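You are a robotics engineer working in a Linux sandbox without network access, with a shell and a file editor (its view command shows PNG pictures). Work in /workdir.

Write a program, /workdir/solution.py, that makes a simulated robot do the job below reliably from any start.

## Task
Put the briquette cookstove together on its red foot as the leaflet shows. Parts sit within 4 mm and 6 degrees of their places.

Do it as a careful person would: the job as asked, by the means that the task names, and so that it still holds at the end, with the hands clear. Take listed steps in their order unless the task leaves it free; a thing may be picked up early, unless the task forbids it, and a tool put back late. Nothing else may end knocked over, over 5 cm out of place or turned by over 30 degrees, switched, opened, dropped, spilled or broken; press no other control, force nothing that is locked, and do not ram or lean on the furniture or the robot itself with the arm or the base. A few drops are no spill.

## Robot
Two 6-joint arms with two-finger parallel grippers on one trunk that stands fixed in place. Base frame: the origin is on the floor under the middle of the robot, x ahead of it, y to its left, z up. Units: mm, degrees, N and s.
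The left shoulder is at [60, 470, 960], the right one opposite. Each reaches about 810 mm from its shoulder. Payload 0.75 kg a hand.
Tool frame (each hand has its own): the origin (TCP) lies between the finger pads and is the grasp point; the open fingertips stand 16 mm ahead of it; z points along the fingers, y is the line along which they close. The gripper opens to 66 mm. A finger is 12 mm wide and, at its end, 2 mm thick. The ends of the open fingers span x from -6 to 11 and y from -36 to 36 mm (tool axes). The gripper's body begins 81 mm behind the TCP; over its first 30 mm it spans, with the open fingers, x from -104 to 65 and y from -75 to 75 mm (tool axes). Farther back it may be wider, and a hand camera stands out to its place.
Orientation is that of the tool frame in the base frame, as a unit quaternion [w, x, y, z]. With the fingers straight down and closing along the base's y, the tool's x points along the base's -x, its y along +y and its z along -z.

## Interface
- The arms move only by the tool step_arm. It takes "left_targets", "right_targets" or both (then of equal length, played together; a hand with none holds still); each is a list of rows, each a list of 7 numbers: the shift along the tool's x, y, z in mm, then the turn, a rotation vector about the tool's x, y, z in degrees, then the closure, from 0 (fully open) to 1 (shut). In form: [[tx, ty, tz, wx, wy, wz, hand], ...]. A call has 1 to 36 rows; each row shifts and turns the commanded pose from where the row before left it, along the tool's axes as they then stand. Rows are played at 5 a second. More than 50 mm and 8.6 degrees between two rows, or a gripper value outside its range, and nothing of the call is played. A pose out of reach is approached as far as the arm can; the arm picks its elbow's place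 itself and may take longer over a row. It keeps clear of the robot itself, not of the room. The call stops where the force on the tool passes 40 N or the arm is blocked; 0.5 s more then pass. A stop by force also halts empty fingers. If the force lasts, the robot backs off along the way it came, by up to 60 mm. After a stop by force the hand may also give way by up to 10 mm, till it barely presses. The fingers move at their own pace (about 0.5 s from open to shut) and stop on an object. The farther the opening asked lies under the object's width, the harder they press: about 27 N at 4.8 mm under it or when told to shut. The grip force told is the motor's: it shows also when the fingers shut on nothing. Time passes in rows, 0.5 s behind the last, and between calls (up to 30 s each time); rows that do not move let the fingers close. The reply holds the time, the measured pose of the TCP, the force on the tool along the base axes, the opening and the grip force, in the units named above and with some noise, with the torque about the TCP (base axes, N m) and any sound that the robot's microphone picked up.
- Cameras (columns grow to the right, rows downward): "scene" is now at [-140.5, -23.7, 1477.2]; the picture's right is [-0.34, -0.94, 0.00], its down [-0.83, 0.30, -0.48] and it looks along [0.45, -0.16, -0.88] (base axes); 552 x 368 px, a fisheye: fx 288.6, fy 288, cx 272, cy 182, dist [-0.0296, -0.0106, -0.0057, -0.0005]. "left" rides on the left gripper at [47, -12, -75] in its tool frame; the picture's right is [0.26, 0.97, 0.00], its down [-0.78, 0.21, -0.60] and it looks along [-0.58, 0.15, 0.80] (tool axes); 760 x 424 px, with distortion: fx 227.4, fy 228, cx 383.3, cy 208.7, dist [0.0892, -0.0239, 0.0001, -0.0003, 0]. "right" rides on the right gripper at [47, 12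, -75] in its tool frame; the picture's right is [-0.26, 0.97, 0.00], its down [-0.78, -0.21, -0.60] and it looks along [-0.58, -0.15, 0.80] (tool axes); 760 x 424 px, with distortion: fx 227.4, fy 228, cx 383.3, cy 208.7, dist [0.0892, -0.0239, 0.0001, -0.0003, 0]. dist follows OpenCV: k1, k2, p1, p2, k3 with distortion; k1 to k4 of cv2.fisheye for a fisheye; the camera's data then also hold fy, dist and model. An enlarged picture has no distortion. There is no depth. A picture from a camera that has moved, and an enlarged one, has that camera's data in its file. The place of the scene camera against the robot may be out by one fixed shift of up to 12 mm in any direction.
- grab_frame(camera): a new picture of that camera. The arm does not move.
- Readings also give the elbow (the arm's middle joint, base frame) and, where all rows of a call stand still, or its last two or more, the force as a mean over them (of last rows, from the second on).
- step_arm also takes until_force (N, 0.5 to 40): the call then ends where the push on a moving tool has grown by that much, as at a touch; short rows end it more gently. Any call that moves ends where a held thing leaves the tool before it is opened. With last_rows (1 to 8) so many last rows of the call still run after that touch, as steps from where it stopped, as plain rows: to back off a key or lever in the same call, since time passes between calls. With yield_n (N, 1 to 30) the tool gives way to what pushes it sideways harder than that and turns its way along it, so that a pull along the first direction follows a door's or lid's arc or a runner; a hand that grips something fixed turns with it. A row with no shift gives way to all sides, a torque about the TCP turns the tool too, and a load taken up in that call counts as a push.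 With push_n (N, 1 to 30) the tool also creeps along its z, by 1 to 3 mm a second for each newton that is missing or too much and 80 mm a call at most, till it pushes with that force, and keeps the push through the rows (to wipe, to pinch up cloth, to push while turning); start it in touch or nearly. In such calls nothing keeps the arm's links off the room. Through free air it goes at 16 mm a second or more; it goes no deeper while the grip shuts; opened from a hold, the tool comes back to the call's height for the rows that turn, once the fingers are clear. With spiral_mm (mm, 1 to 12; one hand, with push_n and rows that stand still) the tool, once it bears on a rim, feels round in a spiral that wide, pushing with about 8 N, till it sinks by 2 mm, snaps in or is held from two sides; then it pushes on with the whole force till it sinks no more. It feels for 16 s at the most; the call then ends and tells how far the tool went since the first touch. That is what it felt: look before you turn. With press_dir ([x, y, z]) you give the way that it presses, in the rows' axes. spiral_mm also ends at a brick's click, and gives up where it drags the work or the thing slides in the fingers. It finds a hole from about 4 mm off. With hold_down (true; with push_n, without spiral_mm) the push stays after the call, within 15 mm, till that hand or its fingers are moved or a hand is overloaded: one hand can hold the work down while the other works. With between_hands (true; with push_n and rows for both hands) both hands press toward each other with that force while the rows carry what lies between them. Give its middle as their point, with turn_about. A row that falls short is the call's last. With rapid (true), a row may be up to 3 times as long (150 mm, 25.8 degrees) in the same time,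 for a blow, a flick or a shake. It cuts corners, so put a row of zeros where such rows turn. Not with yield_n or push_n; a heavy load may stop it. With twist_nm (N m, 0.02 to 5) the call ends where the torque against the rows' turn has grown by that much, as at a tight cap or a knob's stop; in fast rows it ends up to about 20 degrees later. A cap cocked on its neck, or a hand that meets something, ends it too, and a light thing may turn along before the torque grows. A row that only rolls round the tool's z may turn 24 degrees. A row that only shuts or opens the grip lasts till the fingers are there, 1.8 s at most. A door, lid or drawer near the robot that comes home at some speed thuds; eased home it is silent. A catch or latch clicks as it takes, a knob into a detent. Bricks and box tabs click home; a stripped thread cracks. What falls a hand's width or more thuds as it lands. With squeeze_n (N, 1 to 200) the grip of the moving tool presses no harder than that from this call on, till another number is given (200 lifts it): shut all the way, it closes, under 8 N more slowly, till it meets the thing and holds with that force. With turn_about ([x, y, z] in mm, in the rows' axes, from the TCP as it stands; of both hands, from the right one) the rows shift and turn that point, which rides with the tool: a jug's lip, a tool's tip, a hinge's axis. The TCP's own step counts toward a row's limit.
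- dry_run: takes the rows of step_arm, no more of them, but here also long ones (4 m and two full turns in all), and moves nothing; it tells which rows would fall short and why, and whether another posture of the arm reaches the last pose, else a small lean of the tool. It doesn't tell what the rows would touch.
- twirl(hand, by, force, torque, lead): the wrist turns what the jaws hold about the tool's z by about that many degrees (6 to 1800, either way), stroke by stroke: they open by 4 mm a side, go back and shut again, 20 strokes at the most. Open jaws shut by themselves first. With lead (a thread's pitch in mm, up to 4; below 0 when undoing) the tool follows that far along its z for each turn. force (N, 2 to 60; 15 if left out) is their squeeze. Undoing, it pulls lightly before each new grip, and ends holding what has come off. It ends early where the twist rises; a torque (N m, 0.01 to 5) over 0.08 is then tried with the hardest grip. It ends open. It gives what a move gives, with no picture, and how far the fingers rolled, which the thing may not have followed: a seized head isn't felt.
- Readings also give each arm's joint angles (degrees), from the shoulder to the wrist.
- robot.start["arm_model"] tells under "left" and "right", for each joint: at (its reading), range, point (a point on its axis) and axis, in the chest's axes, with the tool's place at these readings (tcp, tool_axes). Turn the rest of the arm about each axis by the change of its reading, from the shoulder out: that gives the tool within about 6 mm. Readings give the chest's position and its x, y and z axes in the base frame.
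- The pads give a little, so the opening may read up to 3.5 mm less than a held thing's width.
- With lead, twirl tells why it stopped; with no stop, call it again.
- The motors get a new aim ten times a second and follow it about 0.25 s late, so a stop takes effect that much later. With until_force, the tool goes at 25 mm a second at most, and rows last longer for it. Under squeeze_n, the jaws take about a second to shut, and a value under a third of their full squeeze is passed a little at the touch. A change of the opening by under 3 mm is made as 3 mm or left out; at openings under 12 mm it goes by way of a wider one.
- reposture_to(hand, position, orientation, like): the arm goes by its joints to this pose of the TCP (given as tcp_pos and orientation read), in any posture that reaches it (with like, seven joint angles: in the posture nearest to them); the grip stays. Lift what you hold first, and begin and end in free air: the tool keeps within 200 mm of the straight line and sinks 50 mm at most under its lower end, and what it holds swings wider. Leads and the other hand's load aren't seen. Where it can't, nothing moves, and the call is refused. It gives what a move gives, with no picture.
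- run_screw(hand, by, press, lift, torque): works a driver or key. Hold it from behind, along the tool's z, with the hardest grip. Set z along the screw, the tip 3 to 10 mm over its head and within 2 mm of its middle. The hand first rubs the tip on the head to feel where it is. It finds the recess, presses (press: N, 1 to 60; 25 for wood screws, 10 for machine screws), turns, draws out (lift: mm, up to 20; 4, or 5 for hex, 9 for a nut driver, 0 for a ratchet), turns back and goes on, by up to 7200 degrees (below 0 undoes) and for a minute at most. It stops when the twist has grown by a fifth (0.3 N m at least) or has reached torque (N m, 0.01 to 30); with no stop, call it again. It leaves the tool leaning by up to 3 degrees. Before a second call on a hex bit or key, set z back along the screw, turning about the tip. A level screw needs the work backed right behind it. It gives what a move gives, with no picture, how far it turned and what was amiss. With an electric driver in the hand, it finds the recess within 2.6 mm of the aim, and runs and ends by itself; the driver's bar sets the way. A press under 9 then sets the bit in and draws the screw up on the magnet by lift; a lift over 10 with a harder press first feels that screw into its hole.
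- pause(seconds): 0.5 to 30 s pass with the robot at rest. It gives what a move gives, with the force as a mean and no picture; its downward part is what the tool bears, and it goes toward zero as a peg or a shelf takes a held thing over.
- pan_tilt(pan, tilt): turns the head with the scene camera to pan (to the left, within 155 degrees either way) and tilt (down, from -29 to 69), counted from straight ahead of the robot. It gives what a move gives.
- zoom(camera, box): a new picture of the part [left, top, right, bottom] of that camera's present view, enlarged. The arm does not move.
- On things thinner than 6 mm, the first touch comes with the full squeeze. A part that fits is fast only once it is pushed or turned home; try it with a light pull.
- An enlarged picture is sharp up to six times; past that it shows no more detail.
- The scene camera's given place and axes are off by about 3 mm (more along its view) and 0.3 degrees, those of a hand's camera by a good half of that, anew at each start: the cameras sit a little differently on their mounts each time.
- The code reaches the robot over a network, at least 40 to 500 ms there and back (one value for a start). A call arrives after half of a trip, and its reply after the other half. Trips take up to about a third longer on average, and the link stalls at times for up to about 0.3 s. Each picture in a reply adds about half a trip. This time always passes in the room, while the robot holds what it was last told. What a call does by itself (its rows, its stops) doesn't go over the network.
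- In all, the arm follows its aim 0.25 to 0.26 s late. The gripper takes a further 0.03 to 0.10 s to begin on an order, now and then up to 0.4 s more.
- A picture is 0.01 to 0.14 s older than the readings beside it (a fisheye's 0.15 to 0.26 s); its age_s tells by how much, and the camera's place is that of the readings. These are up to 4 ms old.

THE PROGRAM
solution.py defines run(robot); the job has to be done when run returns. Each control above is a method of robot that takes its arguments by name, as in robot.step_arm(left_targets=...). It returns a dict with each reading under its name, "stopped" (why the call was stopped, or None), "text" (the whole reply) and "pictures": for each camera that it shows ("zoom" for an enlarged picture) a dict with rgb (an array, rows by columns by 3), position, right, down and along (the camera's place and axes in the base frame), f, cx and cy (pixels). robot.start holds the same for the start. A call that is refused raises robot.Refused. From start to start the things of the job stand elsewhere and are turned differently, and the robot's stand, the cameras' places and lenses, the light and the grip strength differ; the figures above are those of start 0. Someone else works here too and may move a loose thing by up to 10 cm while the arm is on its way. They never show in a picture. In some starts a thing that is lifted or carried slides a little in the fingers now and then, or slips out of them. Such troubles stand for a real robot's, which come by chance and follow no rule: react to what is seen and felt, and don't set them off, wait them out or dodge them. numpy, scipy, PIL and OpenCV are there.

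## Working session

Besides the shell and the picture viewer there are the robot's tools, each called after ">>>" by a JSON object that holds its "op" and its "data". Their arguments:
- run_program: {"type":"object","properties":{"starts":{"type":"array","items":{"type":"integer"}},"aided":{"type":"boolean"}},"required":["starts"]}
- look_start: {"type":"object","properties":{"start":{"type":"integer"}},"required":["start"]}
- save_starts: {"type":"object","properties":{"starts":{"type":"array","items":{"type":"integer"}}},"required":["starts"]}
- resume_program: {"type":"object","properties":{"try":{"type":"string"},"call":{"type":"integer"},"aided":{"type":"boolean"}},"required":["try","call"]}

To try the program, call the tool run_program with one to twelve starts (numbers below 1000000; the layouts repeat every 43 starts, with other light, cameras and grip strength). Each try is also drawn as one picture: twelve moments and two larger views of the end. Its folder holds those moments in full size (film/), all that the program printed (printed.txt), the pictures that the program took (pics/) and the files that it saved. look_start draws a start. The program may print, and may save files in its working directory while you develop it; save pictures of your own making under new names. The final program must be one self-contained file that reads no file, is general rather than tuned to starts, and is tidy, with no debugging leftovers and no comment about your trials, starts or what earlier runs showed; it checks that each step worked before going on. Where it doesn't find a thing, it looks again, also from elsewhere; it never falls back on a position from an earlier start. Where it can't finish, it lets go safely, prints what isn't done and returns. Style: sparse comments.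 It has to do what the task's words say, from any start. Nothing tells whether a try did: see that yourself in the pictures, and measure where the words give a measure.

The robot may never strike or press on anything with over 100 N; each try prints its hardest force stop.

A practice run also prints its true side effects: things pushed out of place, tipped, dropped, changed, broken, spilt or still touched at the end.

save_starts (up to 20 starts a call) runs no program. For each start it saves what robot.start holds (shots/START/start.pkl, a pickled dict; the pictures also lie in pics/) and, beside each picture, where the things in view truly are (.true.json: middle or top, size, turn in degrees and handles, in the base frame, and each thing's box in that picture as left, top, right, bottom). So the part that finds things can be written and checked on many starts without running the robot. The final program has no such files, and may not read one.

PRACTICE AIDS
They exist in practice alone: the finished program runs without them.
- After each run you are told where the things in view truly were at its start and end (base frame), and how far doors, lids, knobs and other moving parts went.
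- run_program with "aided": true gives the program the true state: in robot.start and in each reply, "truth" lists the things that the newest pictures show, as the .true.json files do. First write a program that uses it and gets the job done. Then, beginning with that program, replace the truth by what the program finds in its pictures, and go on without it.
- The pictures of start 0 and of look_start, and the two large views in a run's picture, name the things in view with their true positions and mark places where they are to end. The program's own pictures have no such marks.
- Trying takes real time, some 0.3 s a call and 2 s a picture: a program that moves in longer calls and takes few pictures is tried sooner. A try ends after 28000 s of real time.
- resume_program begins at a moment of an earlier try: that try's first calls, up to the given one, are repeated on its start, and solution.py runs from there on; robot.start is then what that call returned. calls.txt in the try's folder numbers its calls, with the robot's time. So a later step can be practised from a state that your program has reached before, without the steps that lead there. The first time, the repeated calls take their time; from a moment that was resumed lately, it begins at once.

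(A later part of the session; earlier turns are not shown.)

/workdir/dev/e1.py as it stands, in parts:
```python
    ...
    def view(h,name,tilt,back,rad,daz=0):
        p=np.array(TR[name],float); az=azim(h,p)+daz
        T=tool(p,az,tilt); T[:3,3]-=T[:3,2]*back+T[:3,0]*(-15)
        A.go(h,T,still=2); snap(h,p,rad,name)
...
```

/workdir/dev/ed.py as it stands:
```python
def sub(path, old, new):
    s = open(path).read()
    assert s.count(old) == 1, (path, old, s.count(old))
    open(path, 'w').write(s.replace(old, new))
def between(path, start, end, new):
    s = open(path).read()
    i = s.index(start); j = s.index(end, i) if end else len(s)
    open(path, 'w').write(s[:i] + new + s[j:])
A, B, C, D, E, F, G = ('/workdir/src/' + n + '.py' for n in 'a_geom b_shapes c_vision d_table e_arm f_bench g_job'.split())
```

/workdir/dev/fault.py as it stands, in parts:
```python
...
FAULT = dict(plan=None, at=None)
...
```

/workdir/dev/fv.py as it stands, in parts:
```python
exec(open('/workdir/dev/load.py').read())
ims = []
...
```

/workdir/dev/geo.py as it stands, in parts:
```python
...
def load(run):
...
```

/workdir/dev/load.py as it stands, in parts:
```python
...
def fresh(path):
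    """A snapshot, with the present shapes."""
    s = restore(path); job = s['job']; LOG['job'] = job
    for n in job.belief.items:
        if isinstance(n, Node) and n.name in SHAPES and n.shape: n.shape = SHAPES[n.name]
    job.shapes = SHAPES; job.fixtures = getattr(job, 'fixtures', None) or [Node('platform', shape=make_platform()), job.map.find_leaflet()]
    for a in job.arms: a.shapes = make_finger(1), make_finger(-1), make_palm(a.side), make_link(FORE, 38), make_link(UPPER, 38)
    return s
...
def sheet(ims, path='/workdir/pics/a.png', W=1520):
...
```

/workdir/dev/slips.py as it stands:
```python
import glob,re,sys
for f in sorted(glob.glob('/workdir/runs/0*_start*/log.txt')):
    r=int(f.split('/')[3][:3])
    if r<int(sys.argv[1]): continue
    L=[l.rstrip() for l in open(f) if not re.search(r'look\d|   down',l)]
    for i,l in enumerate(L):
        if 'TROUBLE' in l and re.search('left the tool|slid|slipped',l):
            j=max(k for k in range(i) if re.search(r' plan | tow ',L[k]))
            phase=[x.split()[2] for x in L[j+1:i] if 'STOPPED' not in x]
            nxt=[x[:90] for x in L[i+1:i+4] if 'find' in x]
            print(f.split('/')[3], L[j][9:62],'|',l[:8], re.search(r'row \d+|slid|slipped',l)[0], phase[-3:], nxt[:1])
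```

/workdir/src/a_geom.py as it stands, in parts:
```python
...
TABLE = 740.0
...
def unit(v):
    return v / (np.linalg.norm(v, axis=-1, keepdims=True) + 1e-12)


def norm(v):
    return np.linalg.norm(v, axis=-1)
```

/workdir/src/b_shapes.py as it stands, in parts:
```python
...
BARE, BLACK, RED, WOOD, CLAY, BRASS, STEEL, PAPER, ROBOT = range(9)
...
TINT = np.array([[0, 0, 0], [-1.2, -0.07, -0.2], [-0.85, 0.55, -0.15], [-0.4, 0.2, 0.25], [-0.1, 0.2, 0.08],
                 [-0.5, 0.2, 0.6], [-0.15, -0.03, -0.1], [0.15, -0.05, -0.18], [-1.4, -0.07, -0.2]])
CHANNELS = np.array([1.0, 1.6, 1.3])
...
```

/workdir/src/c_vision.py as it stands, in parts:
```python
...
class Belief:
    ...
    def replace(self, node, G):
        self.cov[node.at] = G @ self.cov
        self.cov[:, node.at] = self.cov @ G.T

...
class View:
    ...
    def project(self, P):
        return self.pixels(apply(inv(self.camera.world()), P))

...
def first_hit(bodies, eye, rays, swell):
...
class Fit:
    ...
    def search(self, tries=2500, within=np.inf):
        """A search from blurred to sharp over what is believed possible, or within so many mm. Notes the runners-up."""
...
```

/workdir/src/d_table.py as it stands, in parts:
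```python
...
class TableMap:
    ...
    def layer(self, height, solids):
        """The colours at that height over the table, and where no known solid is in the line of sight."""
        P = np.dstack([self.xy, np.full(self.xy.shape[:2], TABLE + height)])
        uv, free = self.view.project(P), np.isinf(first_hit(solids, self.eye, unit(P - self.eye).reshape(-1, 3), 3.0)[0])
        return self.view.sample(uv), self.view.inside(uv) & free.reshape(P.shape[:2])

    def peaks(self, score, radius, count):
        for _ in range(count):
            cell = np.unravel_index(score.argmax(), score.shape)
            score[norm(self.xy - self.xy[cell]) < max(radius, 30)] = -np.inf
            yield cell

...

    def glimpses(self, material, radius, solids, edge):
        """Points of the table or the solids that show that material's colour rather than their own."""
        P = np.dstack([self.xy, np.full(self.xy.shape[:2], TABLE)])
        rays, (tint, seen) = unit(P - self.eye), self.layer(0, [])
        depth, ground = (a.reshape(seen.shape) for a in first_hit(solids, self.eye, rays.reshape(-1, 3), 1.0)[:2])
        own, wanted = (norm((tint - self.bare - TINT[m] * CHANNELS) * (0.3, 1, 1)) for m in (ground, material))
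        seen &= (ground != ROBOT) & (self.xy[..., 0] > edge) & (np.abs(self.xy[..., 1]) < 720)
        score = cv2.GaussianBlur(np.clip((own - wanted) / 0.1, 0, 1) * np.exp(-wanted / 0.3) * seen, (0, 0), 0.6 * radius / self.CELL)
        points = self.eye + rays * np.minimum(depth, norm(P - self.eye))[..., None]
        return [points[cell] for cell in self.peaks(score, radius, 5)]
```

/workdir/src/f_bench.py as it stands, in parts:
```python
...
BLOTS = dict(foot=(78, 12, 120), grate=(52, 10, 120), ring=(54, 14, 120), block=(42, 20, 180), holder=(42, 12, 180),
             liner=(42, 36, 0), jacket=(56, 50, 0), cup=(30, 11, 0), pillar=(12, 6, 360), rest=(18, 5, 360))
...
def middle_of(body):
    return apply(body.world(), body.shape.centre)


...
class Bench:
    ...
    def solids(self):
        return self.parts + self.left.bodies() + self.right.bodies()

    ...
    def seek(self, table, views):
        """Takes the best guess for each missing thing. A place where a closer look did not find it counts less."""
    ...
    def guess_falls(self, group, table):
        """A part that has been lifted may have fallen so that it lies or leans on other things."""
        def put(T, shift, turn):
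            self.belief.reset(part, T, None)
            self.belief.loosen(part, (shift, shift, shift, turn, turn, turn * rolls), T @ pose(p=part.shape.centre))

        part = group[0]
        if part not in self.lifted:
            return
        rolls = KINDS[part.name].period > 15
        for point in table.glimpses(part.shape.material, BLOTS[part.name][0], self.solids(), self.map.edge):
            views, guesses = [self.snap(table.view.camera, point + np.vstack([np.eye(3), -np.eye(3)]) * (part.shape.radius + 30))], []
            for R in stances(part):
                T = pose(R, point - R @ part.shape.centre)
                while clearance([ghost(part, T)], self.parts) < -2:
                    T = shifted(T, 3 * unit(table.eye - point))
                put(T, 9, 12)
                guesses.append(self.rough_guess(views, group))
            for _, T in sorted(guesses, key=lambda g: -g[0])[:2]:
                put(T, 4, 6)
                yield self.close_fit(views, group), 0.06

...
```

```bash
cd /workdir && cat > dev/dl.py <<'EOF'
import sys, re, glob
for d in sys.argv[1:]:
    print('==', d); name = None; finds = []
    def flush():
        global finds
        if finds:
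            b = max(finds, key=lambda f: f[0]); print('      best of %d: %s' % (len(finds), b[1])); finds = []
    for l in open('/workdir/runs/%s/log.txt' % d):
        l = l.rstrip(); w = l.split()
        if len(w) < 3: continue
        if w[2] == 'find':
            if name: finds.append((float(w[-4]), re.sub(r' +', ' ', l[13:])))
            continue
        if w[2] in ('FAULT', 'TROUBLE', 'RESULT', 'TRUTH', 'plan', 'released', 'STOPPED', 'held'):
            flush()
            if w[2] == 'FAULT': name = w[4]
            if w[2] == 'TRUTH':
                t = ' '.join(m for m in re.findall(r'%s \[.*?;' % name, l)) if name else ''
                if t != globals().get('last'): print(l[:8], 'TRUTH', t)
                last = t
            elif 'let fall' not in l and name: print(re.sub(r' +', ' ', l)[:130])
EOF
python dev/dl.py 031_start44 031_start46
```

```text
== 031_start44
 18   13 TRUTH 
 30 48 FAULT drop rest row 16 of 37 at [ 412. -144.7 858.2]
      best of 9:  rest [704.3 687.9 729.7] 50.26 0.85 0.06 100.0 0.08
 48   63 TRUTH rest [443, -178, 743] y7 t90; rest [342, -290, 770] y-107 t0; rest [328, -336, 770] y-107 t0;
 48 63 TROUBLE no grip on the rest serves
      best of 13:  rest [ 437. -175.7 743. ] 90.0 0.75 0.0 186.0 0.62
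 61 63 plan right rest 1.07 width 42 low 2.2 tilt 99.0
 71 109 held [-0.2 -1.3 0.7 -0.7 0.2 -0.3] 40.9
 83 129 plan right rest 0.0 width 42 low 2.2 tilt 90.0
 94 143 held [-0.8 -3.8 1.5 -4.3 0.2 -1.9] 40.9
106 159 plan right rest 0.0 width 42 low 2.2 tilt 90.0
117 173 held [-0.6 -3.2 1. -3.6 -0. -1.5] 40.9
129 188 plan right rest 0.0 width 42 low 2.2 tilt 90.0
138 201 STOPPED stopped in row 6 (right hand): the held thing left the tool; the commanded pose is now the measured one
138 201 TROUBLE the right arm was stopped in row 6 (right hand): the held thing left the tool; the commanded pose is now the measu
138 201 RESULT rest False 4
142 210 plan left pillar 1.14 width 12 low 30 tilt 27.0
155 236 held [-0.1 2.8 1. 0.8 0.7 0.2] 10.7
156 238 FAULT drop pillar row 1 of 52 at [361.1 296.3 802.8]
      best of 1:  pillar [360.5 297.8 778.1] 0.46 1.05 -0.05 66.0 0.96
169  254 TRUTH pillar [363, 294, 778] y-81 t0; pillar [370, 246, 778] y-81 t0; pillar [378, 199, 778] y-81 t0;
169 254 plan left pillar 0.02 width 12 low 30 tilt 0.0
185 277 held [-1.4 0.2 -0.8 -1.6 0.1 0. ] 10.7
211 311 released pillar [-1. 0.5 0.5 -0.8 -0. -0.2] 0.96
211 311 RESULT pillar True 0
211 311 plan right rest 3.45 width 6 low 24 tilt 27.0
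222 336 held [-0.8 0. -0.5 -0. 0.7 0.3] 4.9
223 344 FAULT drop rest row 34 of 54 at [ 455.3 -107.2 912. ]
      best of 1:  rest [ 424.3 -364. 743. ] 90.0 0.85 0.0 156.0 0.71
238  365 TRUTH rest [430, -365, 743] y22 t90; rest [342, -289, 770] y-107 t0; rest [457, -108, 760] y-91 t0;
238 365 plan right rest 3.9 width 42 low 2.2 tilt 63.0
248 384 held [ 0. -0.8 0.2 -1.6 -0.3 -0.8] 40.9
274 425 released rest [ 0.2 0.7 0.2 0. -0.1 -0.5] 0.95
274 425 RESULT rest True 0
274 425 plan left pillar 0.32 width 12 low 30 tilt 9.0
286 445 held [-0.2 1.3 0.1 0.6 0.3 0. ] 10.7
289 463 FAULT drop pillar row 28 of 44 at [411.5 70.3 856. ]
      best of 3:  pillar [373.2 139.5 745.8] 90.0 0.98 0.0 109.0 0.92
304  480 TRUTH pillar [376, 136, 746] y-158 t90; pillar [371, 247, 778] y-82 t0; pillar [378, 199, 778] y-82 t0;
304 480 plan left pillar 3.01 width 12 low 2.2 tilt 81.0
316 512 held [-0.5 0.3 0.2 0.1 0.5 0.3] 10.7
331 546 plan left pillar 0.07 width 12 low 2.2 tilt 81.0
341 563 held [-0.6 0.7 0. 0.8 0.6 0.3] 10.7
354 580 plan left pillar 0.07 width 12 low 2.2 tilt 81.0
365 598 held [-0.5 0.2 0.1 -0.2 0.4 0.3] 10.7
378 615 plan left pillar 0.07 width 12 low 2.2 tilt 81.0
387 631 STOPPED stopped in row 7 (left hand): the held thing left the tool; the commanded pose is now the measured one
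387 631 TROUBLE the left arm was stopped in row 7 (left hand): the held thing left the tool; the commanded pose is now the measure
      best of 1:  pillar [396.3 423. 745.8] 90.0 0.97 0.0 102.0 0.87
398  641 TRUTH pillar [398, 417, 746] y83 t90; pillar [371, 247, 778] y-82 t0; pillar [378, 199, 778] y-82 t0;
398 641 plan left pillar 0.07 width 12 low 2.2 tilt 81.0
408 664 held [-0.1 0.5 -0.1 0.4 0.1 0.3] 10.7
421 682 RESULT pillar False 4
422 686 plan right rest 4.02 width 42 low 28 tilt 27.0
433 706 held [ 0.3 0.8 -0.4 0.4 -0.5 -0.5] 40.9
434 714 FAULT drop rest row 33 of 53 at [423.8 -62.4 875.2]
      best of 17:  rest [496.7 634.8 785.9] 40.9 0.86 0.06 160.0 0.03
462  763 TRUTH rest [343, 26, 767] y64 t155; rest [343, -290, 770] y-107 t0; rest [457, -108, 760] y-91 t0;
462 763 plan left rest 0.57 width 42 low 2.2 tilt 90.0
464 772 TROUBLE the rest is not seen where it should be
      best of 13:  rest [688.7 678.5 745.2] 60.66 0.79 0.06 80.0 0.17
478 783 TROUBLE no grip on the rest serves
      best of 13:  rest [702.1 692. 732.8] 133.25 0.82 0.06 100.0 0.15
491 783 TROUBLE no grip on the rest serves
      best of 13:  rest [705. 696.4 730.5] 128.55 0.84 0.06 94.0 0.15
504 783 TROUBLE no grip on the rest serves
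      best of 13:  rest [691.5 673.8 743.6] 50.64 0.65 0.06 70.0 0.36
517 783 TROUBLE no grip on the rest serves
517 783 RESULT rest False 4
517 783 plan right cup 3.51 width 58 low 8 tilt 36.0
528 885 held [ 0.7 0.3 -0.3 -0.1 0.5 -0. ] 55.1
529 890 FAULT drop cup row 17 of 37 at [528.3 -29.3 811.6]
      best of 1:  cup [536.1 -31.2 751. ] 0.0 0.89 0.0 297.0 0.6
542  906 TRUTH cup [539, -34, 751] y-160 t0;
542 906 plan right cup 0.94 width 58 low 8 tilt 27.0
553 929 held [ 1.7 0.4 -0.3 0.1 -0.1 -0. ] 56.8
567 956 RESULT cup True 0
567 956 plan left grate 0.47 width 8.3 low 7.5 tilt 9.0
578 974 held [ 0.2 0.5 -0.3 0.4 0.7 3. ] 7.2
579 976 FAULT drop grate row 2 of 21 at [499.2 194.5 808. ]
      best of 1:  grate [503.3 204.6 749. ] 0.0 1.0 0.0 147.0 0.96
593  996 TRUTH grate [511, 186, 749] y-130 t0;
593 996 plan left grate 0.02 width 8.3 low 7.5 tilt 0.0
604 1018 held [-0.2 -0.2 -0. 0.1 0.2 0.3] 7.8
621 1047 RESULT grate True 0
== 031_start46
 18   13 TRUTH 
 95 132 FAULT drop rest row 9 of 28 at [ 393.2 -138.4 850.7]
      best of 1:  rest [ 417.4 -128.4 743. ] 90.0 0.92 0.0 165.0 0.73
108  147 TRUTH rest [353, -126, 770] y-88 t0; rest [408, -126, 743] y-114 t90; rest [356, -222, 770] y-88 t0;
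108 147 TROUBLE no grip on the rest serves
113 147 TROUBLE no grip on the rest serves
118 147 TROUBLE no grip on the rest serves
123 147 TROUBLE no grip on the rest serves
128 147 TROUBLE no grip on the rest serves
128 147 RESULT rest False 4
128 147 plan left pillar 0.3 width 12 low 30 tilt 9.0
141 205 held [ 0.3 0.3 -0.9 0.8 -0.8 -0. ] 10.7
141 205 FAULT drop pillar row 0 of 47 at [370.6 478.7 787.5]
      best of 1:  pillar [370.1 477. 777.8] 0.14 0.92 -0.05 60.0 0.78
154  221 TRUTH pillar [362, 475, 778] y-87 t0; pillar [366, 428, 778] y-86 t0; pillar [370, 380, 778] y-86 t0;
154 221 plan left pillar 0.16 width 12 low 30 tilt 0.0
167 243 held [ 0.3 -0.4 -0.7 -0.5 -0.4 -0. ] 10.7
192 269 released pillar [ 0.2 -0.7 0.2 -0.6 0. 0.1] 0.96
192 269 RESULT pillar True 0
192 269 plan right rest 0.92 width 6 low 24 tilt 18.0
204 289 held [ 0.3 -0.4 0.7 -0.6 -0.1 -0.1] 4.9
205 293 FAULT drop rest row 11 of 29 at [414. -78. 849.3]
      best of 1:  rest [ 417.1 -128.3 743. ] 90.0 0.94 0.0 180.0 0.85
219  312 TRUTH rest [405, -74, 774] y-87 t0; rest [408, -126, 743] y-114 t90; rest [356, -221, 770] y-88 t0;
219 312 TROUBLE no grip on the rest serves
224 312 TROUBLE no grip on the rest serves
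229 312 TROUBLE no grip on the rest serves
234 312 TROUBLE no grip on the rest serves
239 312 TROUBLE no grip on the rest serves
239 312 RESULT rest False 4
239 312 plan left pillar 1.11 width 12 low 30 tilt 27.0
252 371 held [ 0.1 -0.3 0.1 -0.3 -0.5 -0.1] 10.7
253 374 FAULT drop pillar row 6 of 56 at [390.9 356.5 817.8]
      best of 4:  pillar [392.9 320.9 745.8] 90.0 0.92 0.0 109.0 0.84
268  389 TRUTH pillar [367, 428, 778] y-86 t0; pillar [384, 320, 746] y-176 t90;
268 389 plan left pillar 4.47 width 12 low 2.2 tilt 54.0
280 418 held [ 0.1 -0.2 0.4 0.2 0.3 -0.3] 10.4
293 438 plan left pillar 4.82 width 12 low 2.2 tilt 54.0
306 463 held [-0. 0.1 -1.3 0.1 0.1 0.1] 10.7
336 508 released pillar [-0.2 0. 0.2 0.3 -0.4 0.5] 0.99
336 508 RESULT pillar True 1
336 508 plan right rest 0.76 width 6 low 24 tilt 9.0
347 527 held [ 0.5 -0.1 0.5 -0.1 -0.1 0.3] 4.9
348 531 FAULT drop rest row 13 of 36 at [ 402.4 -157. 860.7]
      best of 5:  rest [ 418.4 -125.8 743. ] 90.0 0.95 0.0 180.0 0.83
365  555 TRUTH rest [405, -74, 774] y-87 t0; rest [408, -126, 743] y-114 t90; rest [392, -156, 760] y-94 t0;
365 555 TROUBLE no grip on the rest serves
370 555 TROUBLE no grip on the rest serves
375 555 TROUBLE no grip on the rest serves
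380 555 TROUBLE no grip on the rest serves
385 555 TROUBLE no grip on the rest serves
385 555 RESULT rest False 4
385 555 plan right cup 1.94 width 58 low 8 tilt 9.0
396 617 held [ 0.4 0. 1. -0. -0.7 -0. ] 56.7
```

```bash
cd /workdir && python dev/slips.py 10 | grep -v "^029\|^031" | cut -c1-170; python dev/dl.py 031_start53 031_start57 | cut -c1-140 | grep -v "held \[" | awk '!(/no grip/ && p ~ /no grip/) {print} {p=$0}'
```

```text
019_start17 plan right rest 1.59 width 42 low 28 tilt 9.0 | 911 1324 row 5 ['at'] []
022_start13 plan left grate 0.29 width 8.3 low 7.5 tilt 0.0 | 313  373 row 2 ['align', 'align', 'align'] []
023_start17 plan left pillar 0.52 width 12 low 30 tilt 18.0 | 201  338 row 1 ['align', 'align', 'align'] []
023_start29 plan left pillar 0.96 width 12 low 30 tilt 27.0 | 118  152 row 7 ['at'] []
023_start5 plan right jacket 2.41 width 3 low 77 tilt 18.0 | 465  657 slid ['at', 'held'] []
024_start1 plan left grate 0.31 width 8.3 low 7.5 tilt 9.0 | 221  332 row 2 ['at'] ['232  349 find grate [506.7 207.3 740.    0.   -0.   80.1] 1.0 141.0']
024_start1 plan right rest 3.1 width 42 low 28 tilt 27.0 | 466  731 row 5 ['at'] ['477  749 find rest [ 374.6 -251.   743.     6.7  124.1  124.1] 0.66 188.0']
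024_start1 plan right rest 1.95 width 42 low 28 tilt 27.0 | 733 1064 row 5 ['at'] []
024_start1 plan right rest 1.91 width 42 low 28 tilt 27.0 | 907 1295 row 7 ['at'] []
024_start51 plan right jacket 1.65 width 3 low 77 tilt 0.0 | 393  628 row 4 ['align', 'TROUBLE', 'held'] ['403  641 find jacket [ 485.1 -768.5  740.     0.     0.     0. 
024_start52 plan right jacket 0.0 width 3 low 77 tilt 0.0 |  31   63 row 5 ['gauge', 'at', 'held'] [' 41   75 find jacket [345.4 -64.1 740.    0.   -0.    0. ] 0.8 284.0'
024_start52 plan right cup 1.99 width 58 low 8 tilt 0.0 | 158  239 row 18 ['at', 'held'] ['168  250 find cup [ 384.7 -163.4  740.     0.     0.     0. ] 0.9 324.0']
024_start59 plan right ring 2.2 width 44 low 18 tilt 45.0 | 436  642 row 32 ['held', 'TROUBLE', 'held'] ['446  650 find ring [579.3 755.8 740.   -0.    0.  136.3] 0.0 110
028_start51 plan left liner 0.35 width 8 low 52 tilt 9.0 | 318  378 slid ['at', 'held'] []
028_start51 plan right jacket 1.73 width 3 low 77 tilt 9.0 | 386  473 row 5 ['at', 'held'] ['396  485 find jacket [ 510.4 -147.4  740.     0.     0.     0. ] 0.9 280.0']
028_start56 plan left liner 0.34 width 8 low 52 tilt 9.0 | 353  593 row 7 ['at', 'held'] ['363  605 find liner [464.2 267.8 740.    0.   -0.    0. ] 0.99 163.0']
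028_start59 plan left cup 2.34 width 58 low 8 tilt 18.0 |  90  126 row 5 ['at', 'held'] ['100  138 find cup [433.1 242.  740.    0.    0.    0. ] 0.92 324.0']
028_start59 plan right ring 1.17 width 44 low 18 tilt 36.0 | 445  637 row 6 ['at', 'draw', 'held'] ['456  652 find ring [ 691.4 -387.6  740.    -0.     0.    91.1] 0.93 1
028_start59 plan right rest 1.82 width 42 low 28 tilt 27.0 | 558  806 row 7 ['at'] []
== 031_start53
 18   13 TRUTH 
 30 49 FAULT drop rest row 27 of 40 at [ 458.3 -105.9 907.5]
      best of 13:  rest [ 361.6 -179.5 743. ] 90.0 0.82 0.0 194.0 0.74
 50   64 TRUTH rest [399, -226, 770] y-97 t0; rest [393, -274, 770] y-97 t0; rest [356, -192, 743] y103 t90;
 50 64 plan right rest 5.07 width 42 low 2.2 tilt 63.0
 87 140 released rest [ 0.3 -0.2 0.1 0.2 0.2 -0.2] 0.97
 87 140 RESULT rest True 0
 87 140 plan left pillar 2.09 width 12 low 30 tilt 36.0
101 168 FAULT drop pillar row 10 of 70 at [391. 317.7 845.1]
      best of 6:  pillar [369.5 346.3 774.2] 91.74 0.91 0.06 118.0 0.92
120  193 TRUTH pillar [368, 333, 772] y-145 t90; pillar [378, 272, 778] y-83 t0; pillar [384, 224, 778] y-83 t0;
120 193 plan left pillar 7.15 width 12 low 2.2 tilt 54.0
159 267 released pillar [-0.5 0.4 0.3 0.3 0.2 0.4] 0.99
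159 267 RESULT pillar True 0
159 267 plan right rest 2.62 width 42 low 28 tilt 27.0
171 293 FAULT drop rest row 24 of 44 at [ 478. -141.5 898.2]
      best of 17:  rest [469. 642.5 772.8] 59.46 0.92 0.06 164.0 0.75
199  343 TRUTH rest [400, -225, 770] y-97 t0; rest [394, -273, 770] y-97 t0; rest [758, -91, 756] y-81 t69;
199 343 plan left rest 4.79 width 42 low 2.2 tilt 54.0
202 354 TROUBLE the rest is not seen where it should be
      best of 23:  rest [717.4 681.4 752.1] 128.3 0.88 0.06 85.0 0.74
227 403 TROUBLE no grip on the rest serves
      best of 19:  rest [745.9 692.7 734.6] 52.49 0.85 0.06 69.0 0.62
248 438 TROUBLE no grip on the rest serves
      best of 19:  rest [745.6 691.9 734.6] 51.84 0.86 0.06 71.0 0.52
269 474 TROUBLE no grip on the rest serves
      best of 13:  rest [714.1 686.7 754.7] 125.89 0.78 0.06 98.0 0.15
282 474 TROUBLE no grip on the rest serves
282 474 RESULT rest False 4
282 474 plan left pillar 2.11 width 12 low 30 tilt 36.0
296 521 FAULT drop pillar row 10 of 60 at [404. 268. 843.6]
      best of 15:  pillar [364.9 239.4 745.8] 90.0 0.75 0.0 61.0 0.48
317  537 TRUTH pillar [373, 319, 778] y-69 t0; pillar [131, 235, 6] y79 t90; pillar [384, 224, 778] y-83 t0;
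317 537 TROUBLE no grip on the pillar serves
337 537 RESULT pillar False 4
337 537 plan right rest 2.43 width 42 low 28 tilt 27.0
349 740 FAULT drop rest row 29 of 40 at [489.8 -95.6 927.1]
      best of 17:  rest [493.6 640. 782. ] 40.6 0.88 0.06 164.0 0.35
376  789 TRUTH rest [400, -225, 770] y-97 t0; rest [484, -107, 774] y-92 t0; rest [758, -91, 756] y-81 t69;
376 789 plan left rest 0.56 width 42 low 2.2 tilt 81.0
378 797 TROUBLE the rest is not seen where it should be
      best of 13:  rest [751.1 713.3 722.2] 119.9 0.7 0.06 92.0 0.16
392 807 TROUBLE no grip on the rest serves
      best of 19:  rest [745. 690.8 736.8] 52.23 0.89 0.06 84.0 0.66
413 860 TROUBLE no grip on the rest serves
      best of 19:  rest [748.2 692.1 734.4] 52.1 0.89 0.06 74.0 0.76
434 897 TROUBLE no grip on the rest serves
      best of 19:  rest [747.9 691.2 735.5] 51.67 0.87 0.06 83.0 0.52
455 935 TROUBLE no grip on the rest serves
455 935 RESULT rest False 4
455 935 plan right cup 3.47 width 58 low 8 tilt 36.0
467 959 FAULT drop cup row 3 of 55 at [641.4 -62.3 819.7]
      best of 1:  cup [639.7 -61.1 751. ] 0.0 0.89 0.0 313.0 0.74
480  975 TRUTH cup [633, -75, 751] y-25 t0;
480 975 plan right cup 3.0 width 58 low 8 tilt 36.0
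504 1025 RESULT cup True 0
504 1025 plan left grate 1.14 width 8.3 low 7.5 tilt 18.0
518 1048 FAULT drop grate row 9 of 19 at [525.4 64. 815. ]
      best of 13:  grate [534.8 70.5 755.1] 7.23 0.78 0.06 126.7 0.68
539 1070 TRUTH grate [513, 59, 755] y52 t7;
539 1070 plan left grate 0.25 width 8.3 low 7.5 tilt 0.0
565 1126 RESULT grate True 0
== 031_start57
 18   13 TRUTH 
 74 85 FAULT drop rest row 54 of 59 at [ 381.5 -103.9 937.8]
      best of 21:  rest [723.1 672.3 727.4] 45.16 0.86 0.06 154.0 0.08
103  128 TRUTH rest [387, -81, 770] y17 t69;
103 128 TROUBLE no grip on the rest serves
      best of 17:  rest [715.7 651.4 731.9] 52.41 0.89 0.06 110.0 0.36
123 157 TROUBLE no grip on the rest serves
      best of 39:  rest [ 696.3 -392.3 732.6] 43.2 0.73 0.06 71.0 0.61
158  211 TRUTH rest [387, -81, 770] y17 t69; rest [419, -345, 770] y-125 t0; rest [390, -386, 770] y-125 t8;
158 211 TROUBLE no grip on the rest serves
168 211 RESULT rest False 4
168 211 plan left pillar 0.62 width 12 low 30 tilt 18.0
181 244 FAULT drop pillar row 13 of 56 at [378.7 233.9 851.5]
      best of 1:  pillar [465.1 306.5 745.8] 90.0 0.91 0.0 109.0 0.74
194  256 TRUTH pillar [364, 326, 778] y-104 t0; pillar [465, 301, 746] y-108 t90; pillar [341, 233, 778] y-104 t0;
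194 256 TROUBLE no grip on the pillar serves
199  256 TRUTH pillar [364, 326, 778] y-104 t0; pillar [465, 301, 746] y-108 t90;
199 256 TROUBLE no grip on the pillar serves
214 256 RESULT pillar False 4
214 256 plan right rest 0.58 width 6 low 24 tilt 18.0
226 433 FAULT drop rest row 8 of 61 at [ 435.2 -309.7 807.6]
      best of 28:  rest [391.7 615.2 788.3] 45.31 0.86 0.06 166.0 0.07
258  476 TRUTH rest [387, -81, 770] y17 t69; rest [414, -293, 761] y-108 t88; rest [389, -388, 770] y-126 t9;
258 476 plan left rest 0.5 width 42 low 2.2 tilt 81.0
260 484 TROUBLE the rest is not seen where it should be
      best of 26:  rest [785.4 668.4 813.8] 55.29 0.66 0.06 152.0 0.03
285 530 TROUBLE no grip on the rest serves
      best of 13:  rest [716. 645.2 722.3] 124.84 0.62 0.06 73.0 0.18
298 530 TROUBLE no grip on the rest serves
308 530 RESULT rest False 4
308 530 plan left pillar 0.56 width 12 low 30 tilt 18.0
323 583 FAULT drop pillar row 44 of 46 at [427.6 -21.2 807.5]
      best of 3:  pillar [466.7 307.4 745.8] 90.0 0.96 0.0 109.0 0.83
338  598 TRUTH pillar [364, 326, 778] y-103 t0; pillar [465, 301, 746] y-108 t90; pillar [428, -27, 786] y-53 t0;
338 598 TROUBLE no grip on the pillar serves
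358 598 RESULT pillar False 4
358 598 plan right rest 1.01 width 6 low 24 tilt 18.0
370 774 FAULT drop rest row 3 of 38 at [ 408.7 -366.9 803.4]
      best of 35:  rest [485.6 612.9 790.6] 41.82 0.87 0.06 162.0 0.03
406  822 TRUTH rest [387, -81, 770] y17 t69; rest [414, -294, 761] y-109 t88; rest [408, -369, 770] y-124 t0;
406 822 plan left rest 0.42 width 42 low 2.2 tilt 90.0
408 829 TROUBLE the rest is not seen where it should be
      best of 26:  rest [779.2 664.6 820.2] 61.03 0.67 0.06 169.0 0.04
433 874 TROUBLE no grip on the rest serves
      best of 21:  rest [715.7 642. 736.9] 47.41 0.85 0.06 117.0 0.37
455 908 TROUBLE no grip on the rest serves
      best of 17:  rest [724.9 658.5 727. ] 52.0 0.88 0.06 109.0 0.21
475 938 TROUBLE no grip on the rest serves
      best of 17:  rest [722.3 657.8 729.6] 48.57 0.87 0.06 113.0 0.04
495 967 TROUBLE no grip on the rest serves
495 967 RESULT rest False 4
495 967 plan left cup 2.13 width 58 low 8 tilt 18.0
507 990 FAULT drop cup row 23 of 30 at [423.3 -10.4 809.4]
      best of 50:  cup [838.8 659.3 763.3] 32.81 0.53 0.06 179.0 0.17
576 1050 TRUTH cup [442, 6, 760] y-94 t20;
576 1050 TROUBLE the cup is not to be found
      best of 50:  cup [843.7 662.9 760.2] 32.81 0.53 0.06 179.0 0.17
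638 1096 TROUBLE the cup is not to be found
638 1096 RESULT cup False 1
638 1096 plan left grate 1.43 width 8.3 low 7.5 tilt 18.0
651 1122 FAULT drop grate row 25 of 33 at [419.8 -21.4 833.3]
      best of 6:  grate [425.1 -18.1 777.6] 12.62 0.93 0.06 154.0 0.92
668 1136 TRUTH grate [408, -22, 775] y61 t13;
668 1136 plan right grate 0.1 width 8.3 low 7.5 tilt 0.0
696 1180 RESULT grate True 0
```

```bash
cd /workdir && export OMP_NUM_THREADS=1 OPENBLAS_NUM_THREADS=1 && grep -h " plan .* rest " runs/0{19,2[1-8]}_start*/log.txt | awk '{print $8}' | sort | uniq -c; ls runs/031_start53/snap*seek* | head -5 | tr '\n' ' '; cat > dev/gl.py <<'EOF'
exec(open('/workdir/dev/load.py').read())
note = lambda *a: None
ims = []
for f in sys.argv[1:]:
    s = fresh(glob.glob('/workdir/runs/%s_seek.pkl' % f.replace(':', '/snap'))[0]); job, table = s['job'], s['table']; part = job.missing[0]
    im = np.ascontiguousarray(cv2.resize(table.view.pic['rgb'], None, fx=2.7, fy=2.7, interpolation=cv2.INTER_CUBIC))
    for k, g in enumerate(table.glimpses(part.shape.material, BLOTS[part.name][0], job.solids(), job.map.edge)):
        p = tuple(((table.view.project(g) + .5) * 2.7).astype(int)); cv2.circle(im, p, 16, (255, 0, 255), 1); cv2.putText(im, str(k), (p[0] + 16, p[1]), 0, .6, (255, 0, 255), 2)
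    ims.append(im[100:800])
sheet(ims)
EOF
python dev/gl.py 031_start53:$(ls runs/031_start53/ | grep seek | sed -n 3p | cut -c5-8) 031_start57:$(ls runs/031_start57/ | grep seek | sed -n 1p | cut -c5-8)
```

```text
     71 42
     97 6
runs/031_start53/snap0041_seek.pkl runs/031_start53/snap0114_seek.pkl runs/031_start53/snap0183_seek.pkl runs/031_start53/snap0193_seek.pkl runs/031_start53/snap0208_seek.pkl 
```

View /workdir/pics/a.png

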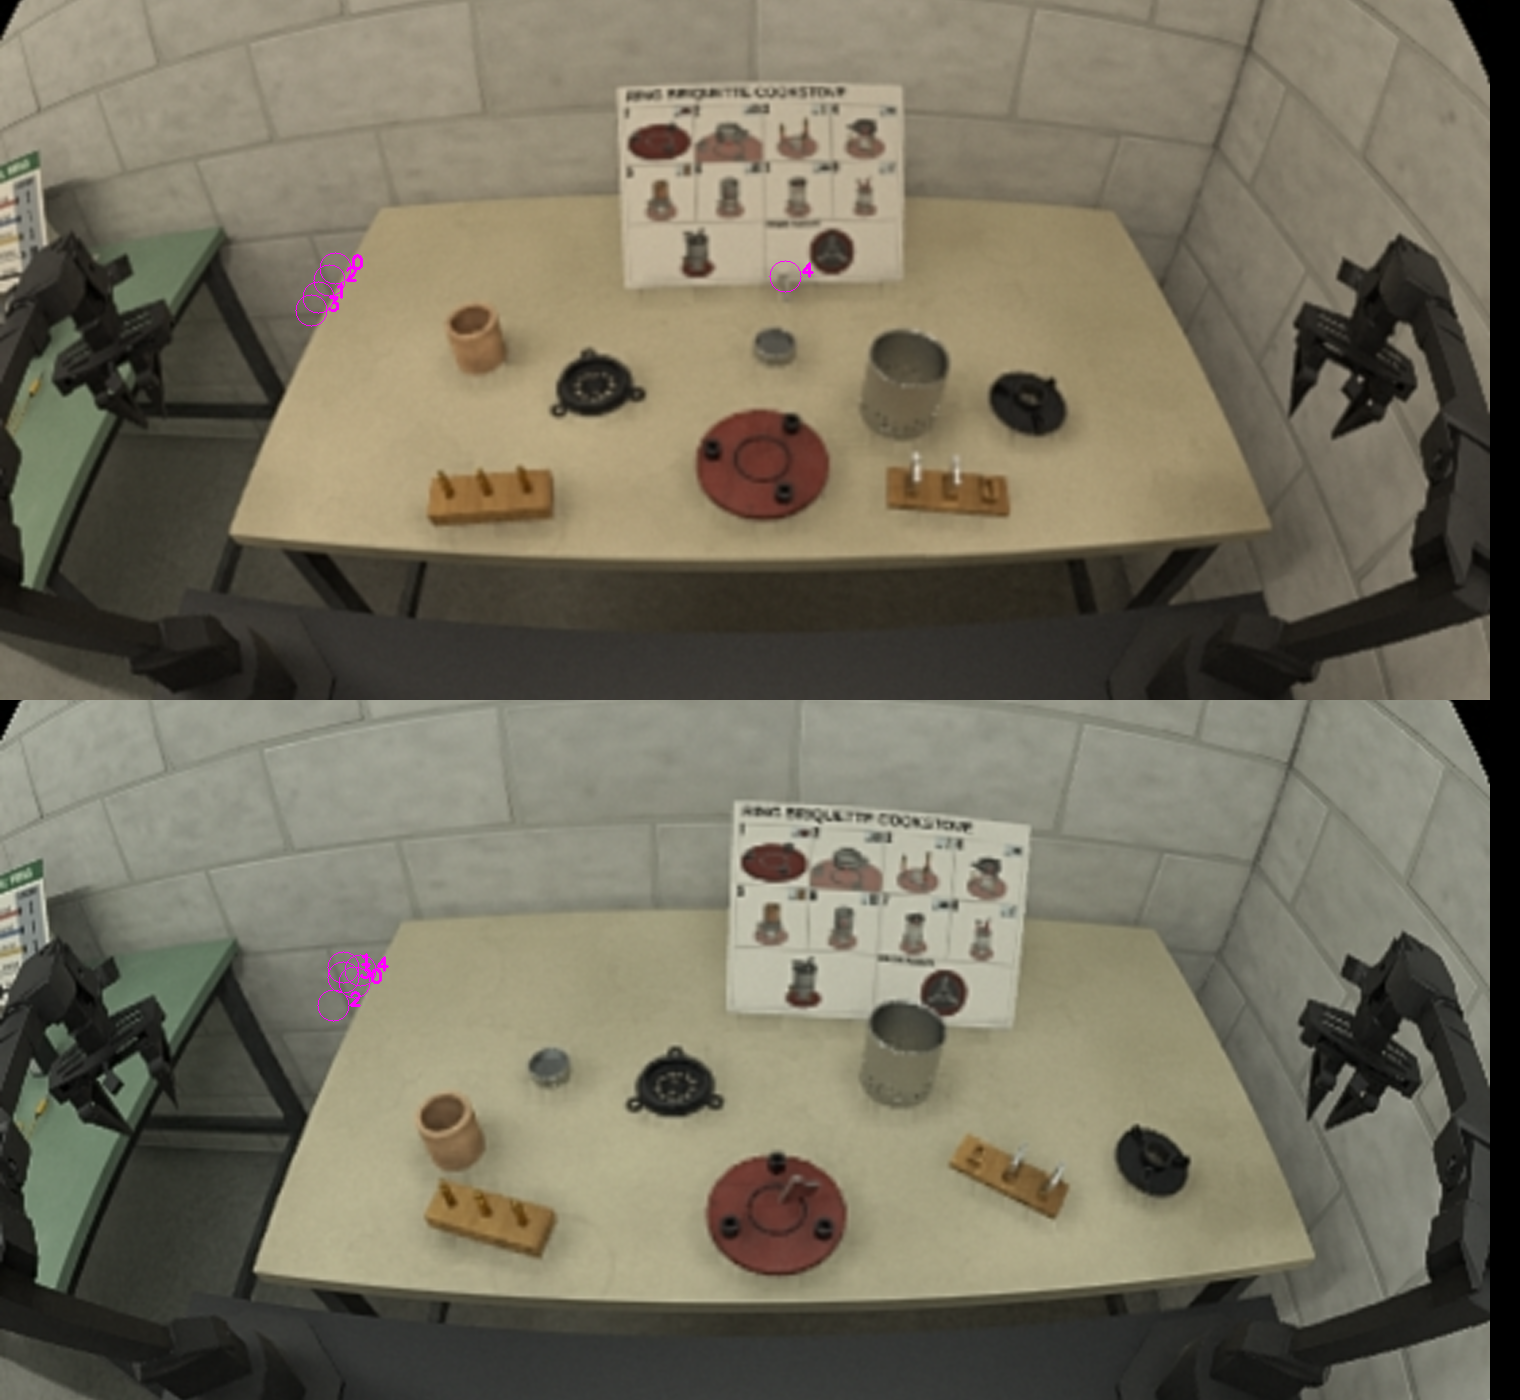

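```bash
cd /workdir && grep -v "look[0-9]\|   down\|align\|TEXT\|STOPPED" runs/024_start1/log.txt | awk '$1>440' | cut -c1-150 | head -70; echo; grep -v "look[0-9]\|   down\|align\|TEXT\|STOPPED" runs/028_start59/log.txt | awk '$1>540' | cut -c1-150 | head -14
```

```text
452  703 released rest [ 0.3 -0.2  0.1  0.  -0.3  0. ] 0.94
455  703 plan right rest 3.1 width 42 low 28 tilt 27.0
464  728 at grip [ 0.1 -0.3 -0.6]
466  731 TROUBLE the right arm was stopped in row 5 (right hand): the held thing left the tool; the commanded pose is now the measured one
477  749 find rest [ 374.6 -251.   743.     6.7  124.1  124.1] 0.66 188.0
478  749 find rest [ 353.8 -248.4  743.     9.   122.9  122.9] 0.58 190.0
479  749 find rest [ 380.4 -220.3  743.    73.7  -61.9  -61.9] 0.0 179.0
480  749 find holder [ 361.7 -284.9  740.    -0.     0.    -6.3] 0.9 111.0
483  749 plan right rest 1.99 width 6 low 24 tilt 45.0
490  773 at grip [-0.1 -0.7 -0.7]
493  777 held [ 1.6  0.1 -0.5  0.2 -1.   0.3] 5.0
520  809 released rest [-0.1 -0.2 -0.  -0.1 -0.2  0. ] 0.91
523  809 plan right rest 1.99 width 6 low 24 tilt 45.0
532  823 at grip [-0.5 -0.2  0.4]
535  827 held [ 1.7  0.  -0.7  0.2 -0.9  0.4] 5.0
561  854 released rest [-0.   0.2  0.   0.  -0.3  0.2] 0.92
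564  854 plan right rest 1.99 width 6 low 24 tilt 45.0
572  868 at grip [0.4 0.3 2.1]
575  872 held [ 2.4 -0.  -0.6  0.  -1.5  0.4] 5.0
599  897 released rest [-0.   0.3 -0.1  0.2 -0.2 -0.2] 0.91
602  897 plan right rest 1.98 width 42 low 28 tilt 27.0
610  920 at grip [ 0.3 -0.5  2.7]
613  924 held [ 1.1 -0.8 -0.7  0.4 -1.8 -0.3] 41.0
640  953 released rest [-0.1 -0.1  0.   0.  -0.2 -0.4] 0.86
643  953 plan right rest 1.92 width 42 low 28 tilt 27.0
652  967 at grip [-1.   0.2 -1.3]
655  971 held [ 2.2 -1.1 -0.5  0.8 -3.5  0.2] 41.2
679  997 released rest [ 0.2 -0.   0.   0.1 -0.3 -0.2] 0.87
682  997 plan right rest 1.88 width 42 low 28 tilt 27.0
690 1014 at grip [ 0.4 -0.1 -0.1]
693 1018 held [ 0.3 -0.5 -0.7  0.5 -0.5 -0.4] 41.0
719 1045 released rest [ 0.  -0.  -0.1  0.  -0.1 -1. ] 0.88
722 1045 plan right rest 1.95 width 42 low 28 tilt 27.0
731 1060 at grip [-0.7 -0.3 -1.1]
733 1064 TROUBLE the right arm was stopped in row 5 (right hand): the held thing left the tool; the commanded pose is now the measured one
747 1081 plan right rest 1.97 width 6 low 24 tilt 45.0
755 1100 at grip [ 0.6 -1.1 -0.3]
758 1104 held [ 1.3  0.  -0.6  0.1 -0.8  0.4] 5.0
784 1136 released rest [ 0.1 -0.2  0.1 -0.1 -0.3  0.2] 0.9
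787 1136 plan right rest 1.9 width 42 low 28 tilt 27.0
796 1157 at grip [-0.1  0.   2.3]
799 1161 held [ 0.7 -0.1 -0.7  0.5 -1.1 -0.3] 41.0
821 1186    wiggled
850 1217 released rest [ 0.   0.1 -0.  -0.1 -0.2 -0.9] 0.86
853 1217 plan right rest 1.89 width 42 low 28 tilt 27.0
861 1231 at grip [0.2 0.6 2.8]
864 1234 held [ 0.4 -0.7 -0.9  0.3 -0.9 -0.1] 41.0
893 1266 released rest [ 0.   0.1  0.   0.  -0.2 -0.5] 0.85
896 1266 plan right rest 1.91 width 42 low 28 tilt 27.0
905 1291 at grip [-1.1  0.  -1.6]
907 1295 TROUBLE the right arm was stopped in row 7 (right hand): the held thing left the tool; the commanded pose is now the measured one
907 1295 Traceback (most recent call last):
  File "solution.py", line 1892, in run
    job.work()
    ~~~~~~~~^^
  File "solution.py", line 1863, in work
    raise trouble or Trouble('no grip on the %s serves' % step)
  File "solution.py", line 1853, in work
    {'foot': self.set_foot, 'check': self.inspect}.get(step, lambda: self.fit_part(step))()
    ~~~~~~~~~~~~~~~~~~~~~~~~~~~~~~~~~~~~~~~~~~~~~~~~~~~~~~~~~~~~~~~~~~~~~~~~~~~~~~~~~~~~~^^
  File "solution.py", line 1853, in <lambda>
    {'foot': self.set_foot, 'check': self.inspect}.get(step, lambda: self.fit_part(step))()
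                                                                     ~~~~~~~~~~~~~^^^^^^
  File "solution.py", line 1799, in fit_part
    self.pick(plan)
    ~~~~~~~~~^^^^^^
  File "solution.py", line 1480, in pick
    arm.lift(42)
    ~~~~~~~~^^^^
  File "solution.py", line 905, in lift

543  786 released rest [ 0.2 -0.1  0.   0.  -0.3 -1. ] 0.96
546  786 plan right rest 1.82 width 42 low 28 tilt 27.0
556  802 at grip [-1.2 -0.3 -1.1]
558  806 TROUBLE the right arm was stopped in row 7 (right hand): the held thing left the tool; the commanded pose is now the measured one
573  822 plan right rest 1.81 width 42 low 28 tilt 27.0
580  838 at grip [-0.7 -0.  -0.3]
583  842 held [ 1.1  1.5 -0.2  0.8 -1.6  0.1] 41.0
612  883 released rest [-0.   0.1 -0.1  0.2  0.  -0. ] 0.89
615  883 plan right rest 0.59 width 6 low 24 tilt 9.0
623  897 at grip [ 1.2 -0.6  1.4]
626  901 held [ 0.8  0.  -0.1  0.1 -0.4  0.3] 4.9
651  933 released rest [-0.   0.1 -0.   0.  -0.2  0.2] 0.93
657  953 released ring [-0.1  0.7 -0.3 -0.2  0.1  0.8] 0.97
659  953 released rest [-0.1  0.1  0.1  0.2  0.1  0.2] 0.96
```

```bash
cd /workdir && export OMP_NUM_THREADS=1 OPENBLAS_NUM_THREADS=1 && cat > /tmp/e.py <<'EOF'
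exec(open('/workdir/dev/ed.py').read())
between(D, '    def glimpses(', None, '''    def glimpses(self, material, radius, solids, edge, near):
        """Points of the table or the solids that show that material's colour rather than their own, the nearer the likelier."""
        P = np.dstack([self.xy, np.full(self.xy.shape[:2], TABLE)])
        rays, (tint, seen) = unit(P - self.eye), self.layer(0, [])
        depth, ground = (a.reshape(seen.shape) for a in first_hit(solids, self.eye, rays.reshape(-1, 3), 1.0)[:2])
        points = self.eye + rays * np.minimum(depth, norm(P - self.eye))[..., None]
        own, wanted = (norm((tint - self.bare - TINT[m] * CHANNELS) * (0.3, 1, 1)) for m in (ground, material))
        seen &= (ground != ROBOT) & (points[..., 0] > edge)
        score = cv2.GaussianBlur(np.clip((own - wanted) / 0.1, 0, 1) * np.exp(-wanted / 0.3) * seen, (0, 0), 0.6 * radius / self.CELL)
        return [points[cell] for cell in self.peaks(score * np.exp(-norm(points[..., :2] - near) / 100), radius, 5)]
''')
sub(F, "self.solids(), self.map.edge):\n            views, guesses", "self.solids(), self.map.edge, middle_of(part)[:2]):\n            views, guesses")
EOF
python /tmp/e.py; cat > dev/gl.py <<'EOF'
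exec(open('/workdir/dev/load.py').read())
import re
note = lambda *a: None
for d in sorted(glob.glob('/workdir/runs/%s_start*' % sys.argv[1])):
    log = open(d + '/log.txt').read(); seeks = sorted(glob.glob(d + '/snap*seek.pkl'))
    for m in re.finditer(r'(\d+) +\d+ FAULT drop (\w+) row .* at \[(.*)\]', log):
        f = [f for f in seeks if int(os.path.basename(f)[4:8]) > int(m[1])][0]
        s = fresh(f); job, table = s['job'], s['table']; part = [p for p in job.missing if p.name == m[2]][0]
        t = re.search(r'(\d+) +\d+ TRUTH (.*)', log[m.end():])
        cands = [(np.array(eval(c)), int(tt)) for c, tt in re.findall(m[2] + r' (\[.*?\]) y\S+ t(\d+)', t[2])]
        cands = [c for c in cands if all(norm(middle_of(p) - c[0]) > 12 for p in job.parts if p.name == part.name)]
        G = table.glimpses(part.shape.material, BLOTS[part.name][0], job.solids(), job.map.edge, middle_of(part)[:2])
        print(d[-7:], os.path.basename(f)[4:8], part.name, [(c.tolist(), t, [int(norm(np.cross(c - table.eye, unit(g - table.eye)))) for g in G]) for c, t in cands])
EOF
python dev/gl.py 031
```

```text
start44 0041 rest [([443, -178, 743], 90, [6, 100, 128, 83, 82])]
start44 0167 pillar [([363, 294, 778], 0, [5, 22, 24, 22, 33])]
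start44 0236 rest [([430, -365, 743], 90, [276, 268, 276, 337, 299]), ([457, -108, 760], 0, [18, 28, 70, 80, 42])]
start44 0301 pillar [([376, 136, 746], 90, [164, 123, 167, 193, 372])]
start44 0446 rest [([343, 26, 767], 155, [8, 99, 57, 113, 152]), ([457, -108, 760], 0, [165, 87, 127, 61, 6])]
start44 0540 cup [([539, -34, 751], 0, [6, 20, 28, 23, 31])]
start44 0591 grate [([511, 186, 749], 0, [12, 37, 29, 54, 52])]
start46 0106 rest [([408, -126, 743], 90, [11, 30, 39, 24, 33])]
start46 0152 pillar [([362, 475, 778], 0, [6, 28, 19, 27, 19])]
start46 0217 rest [([405, -74, 774], 0, [40, 15, 35, 20, 69]), ([408, -126, 743], 90, [13, 53, 77, 34, 21])]
start46 0264 pillar [([384, 320, 746], 90, [14, 65, 21, 38, 535])]
start46 0361 rest [([405, -74, 774], 0, [44, 74, 17, 14, 35]), ([408, -126, 743], 90, [11, 29, 58, 36, 37]), ([392, -156, 760], 0, [39, 15, 88, 68, 61])]
start53 0041 rest [([399, -226, 770], 0, [66, 162, 150, 179, 137]), ([393, -274, 770], 0, [105, 208, 196, 225, 183]), ([356, -192, 743], 90, [19, 165, 114, 140, 139])]
start53 0114 pillar [([368, 333, 772], 90, [5, 29, 30, 20, 526]), ([378, 272, 778], 0, [59, 87, 36, 40, 467]), ([384, 224, 778], 0, [106, 133, 81, 86, 421])]
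start53 0183 rest [([394, -273, 770], 0, [208, 183, 165, 183, 164]), ([758, -91, 756], 69, [192, 216, 244, 317, 295])]
start53 0307 pillar [([373, 319, 778], 0, [33, 358, 299, 512, 327]), ([131, 235, 6], 90, [672, 660, 654, 848, 649]), ([384, 224, 778], 0, [59, 265, 205, 421, 233])]
start53 0360 rest [([400, -225, 770], 0, [163, 140, 121, 190, 149]), ([484, -107, 774], 0, [24, 13, 34, 53, 108]), ([758, -91, 756], 69, [189, 215, 243, 180, 324])]
start53 0478 cup [([633, -75, 751], 0, [18, 27, 29, 43, 11])]
start53 0530 grate [([513, 59, 755], 7, [8, 39, 41, 41, 57])]
start57 0085 rest [([387, -81, 770], 69, [48, 81, 64, 94, 101])]
start57 0192 pillar [([465, 301, 746], 90, [82, 8, 21, 34, 414])]
start57 0237 rest [([387, -81, 770], 69, [192, 215, 167, 225, 239]), ([414, -293, 761], 88, [5, 29, 32, 233, 59])]
start57 0335 pillar [([465, 301, 746], 90, [324, 96, 8, 78, 22]), ([428, -27, 786], 0, [5, 274, 303, 311, 290])]
start57 0381 rest [([387, -81, 770], 69, [191, 261, 230, 170, 254]), ([414, -294, 761], 88, [6, 72, 48, 32, 78]), ([408, -369, 770], 0, [79, 5, 47, 106, 47])]
start57 0518 cup [([442, 6, 760], 20, [103, 5, 74, 128, 122])]
start57 0662 grate [([408, -22, 775], 13, [8, 32, 45, 43, 47])]
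```

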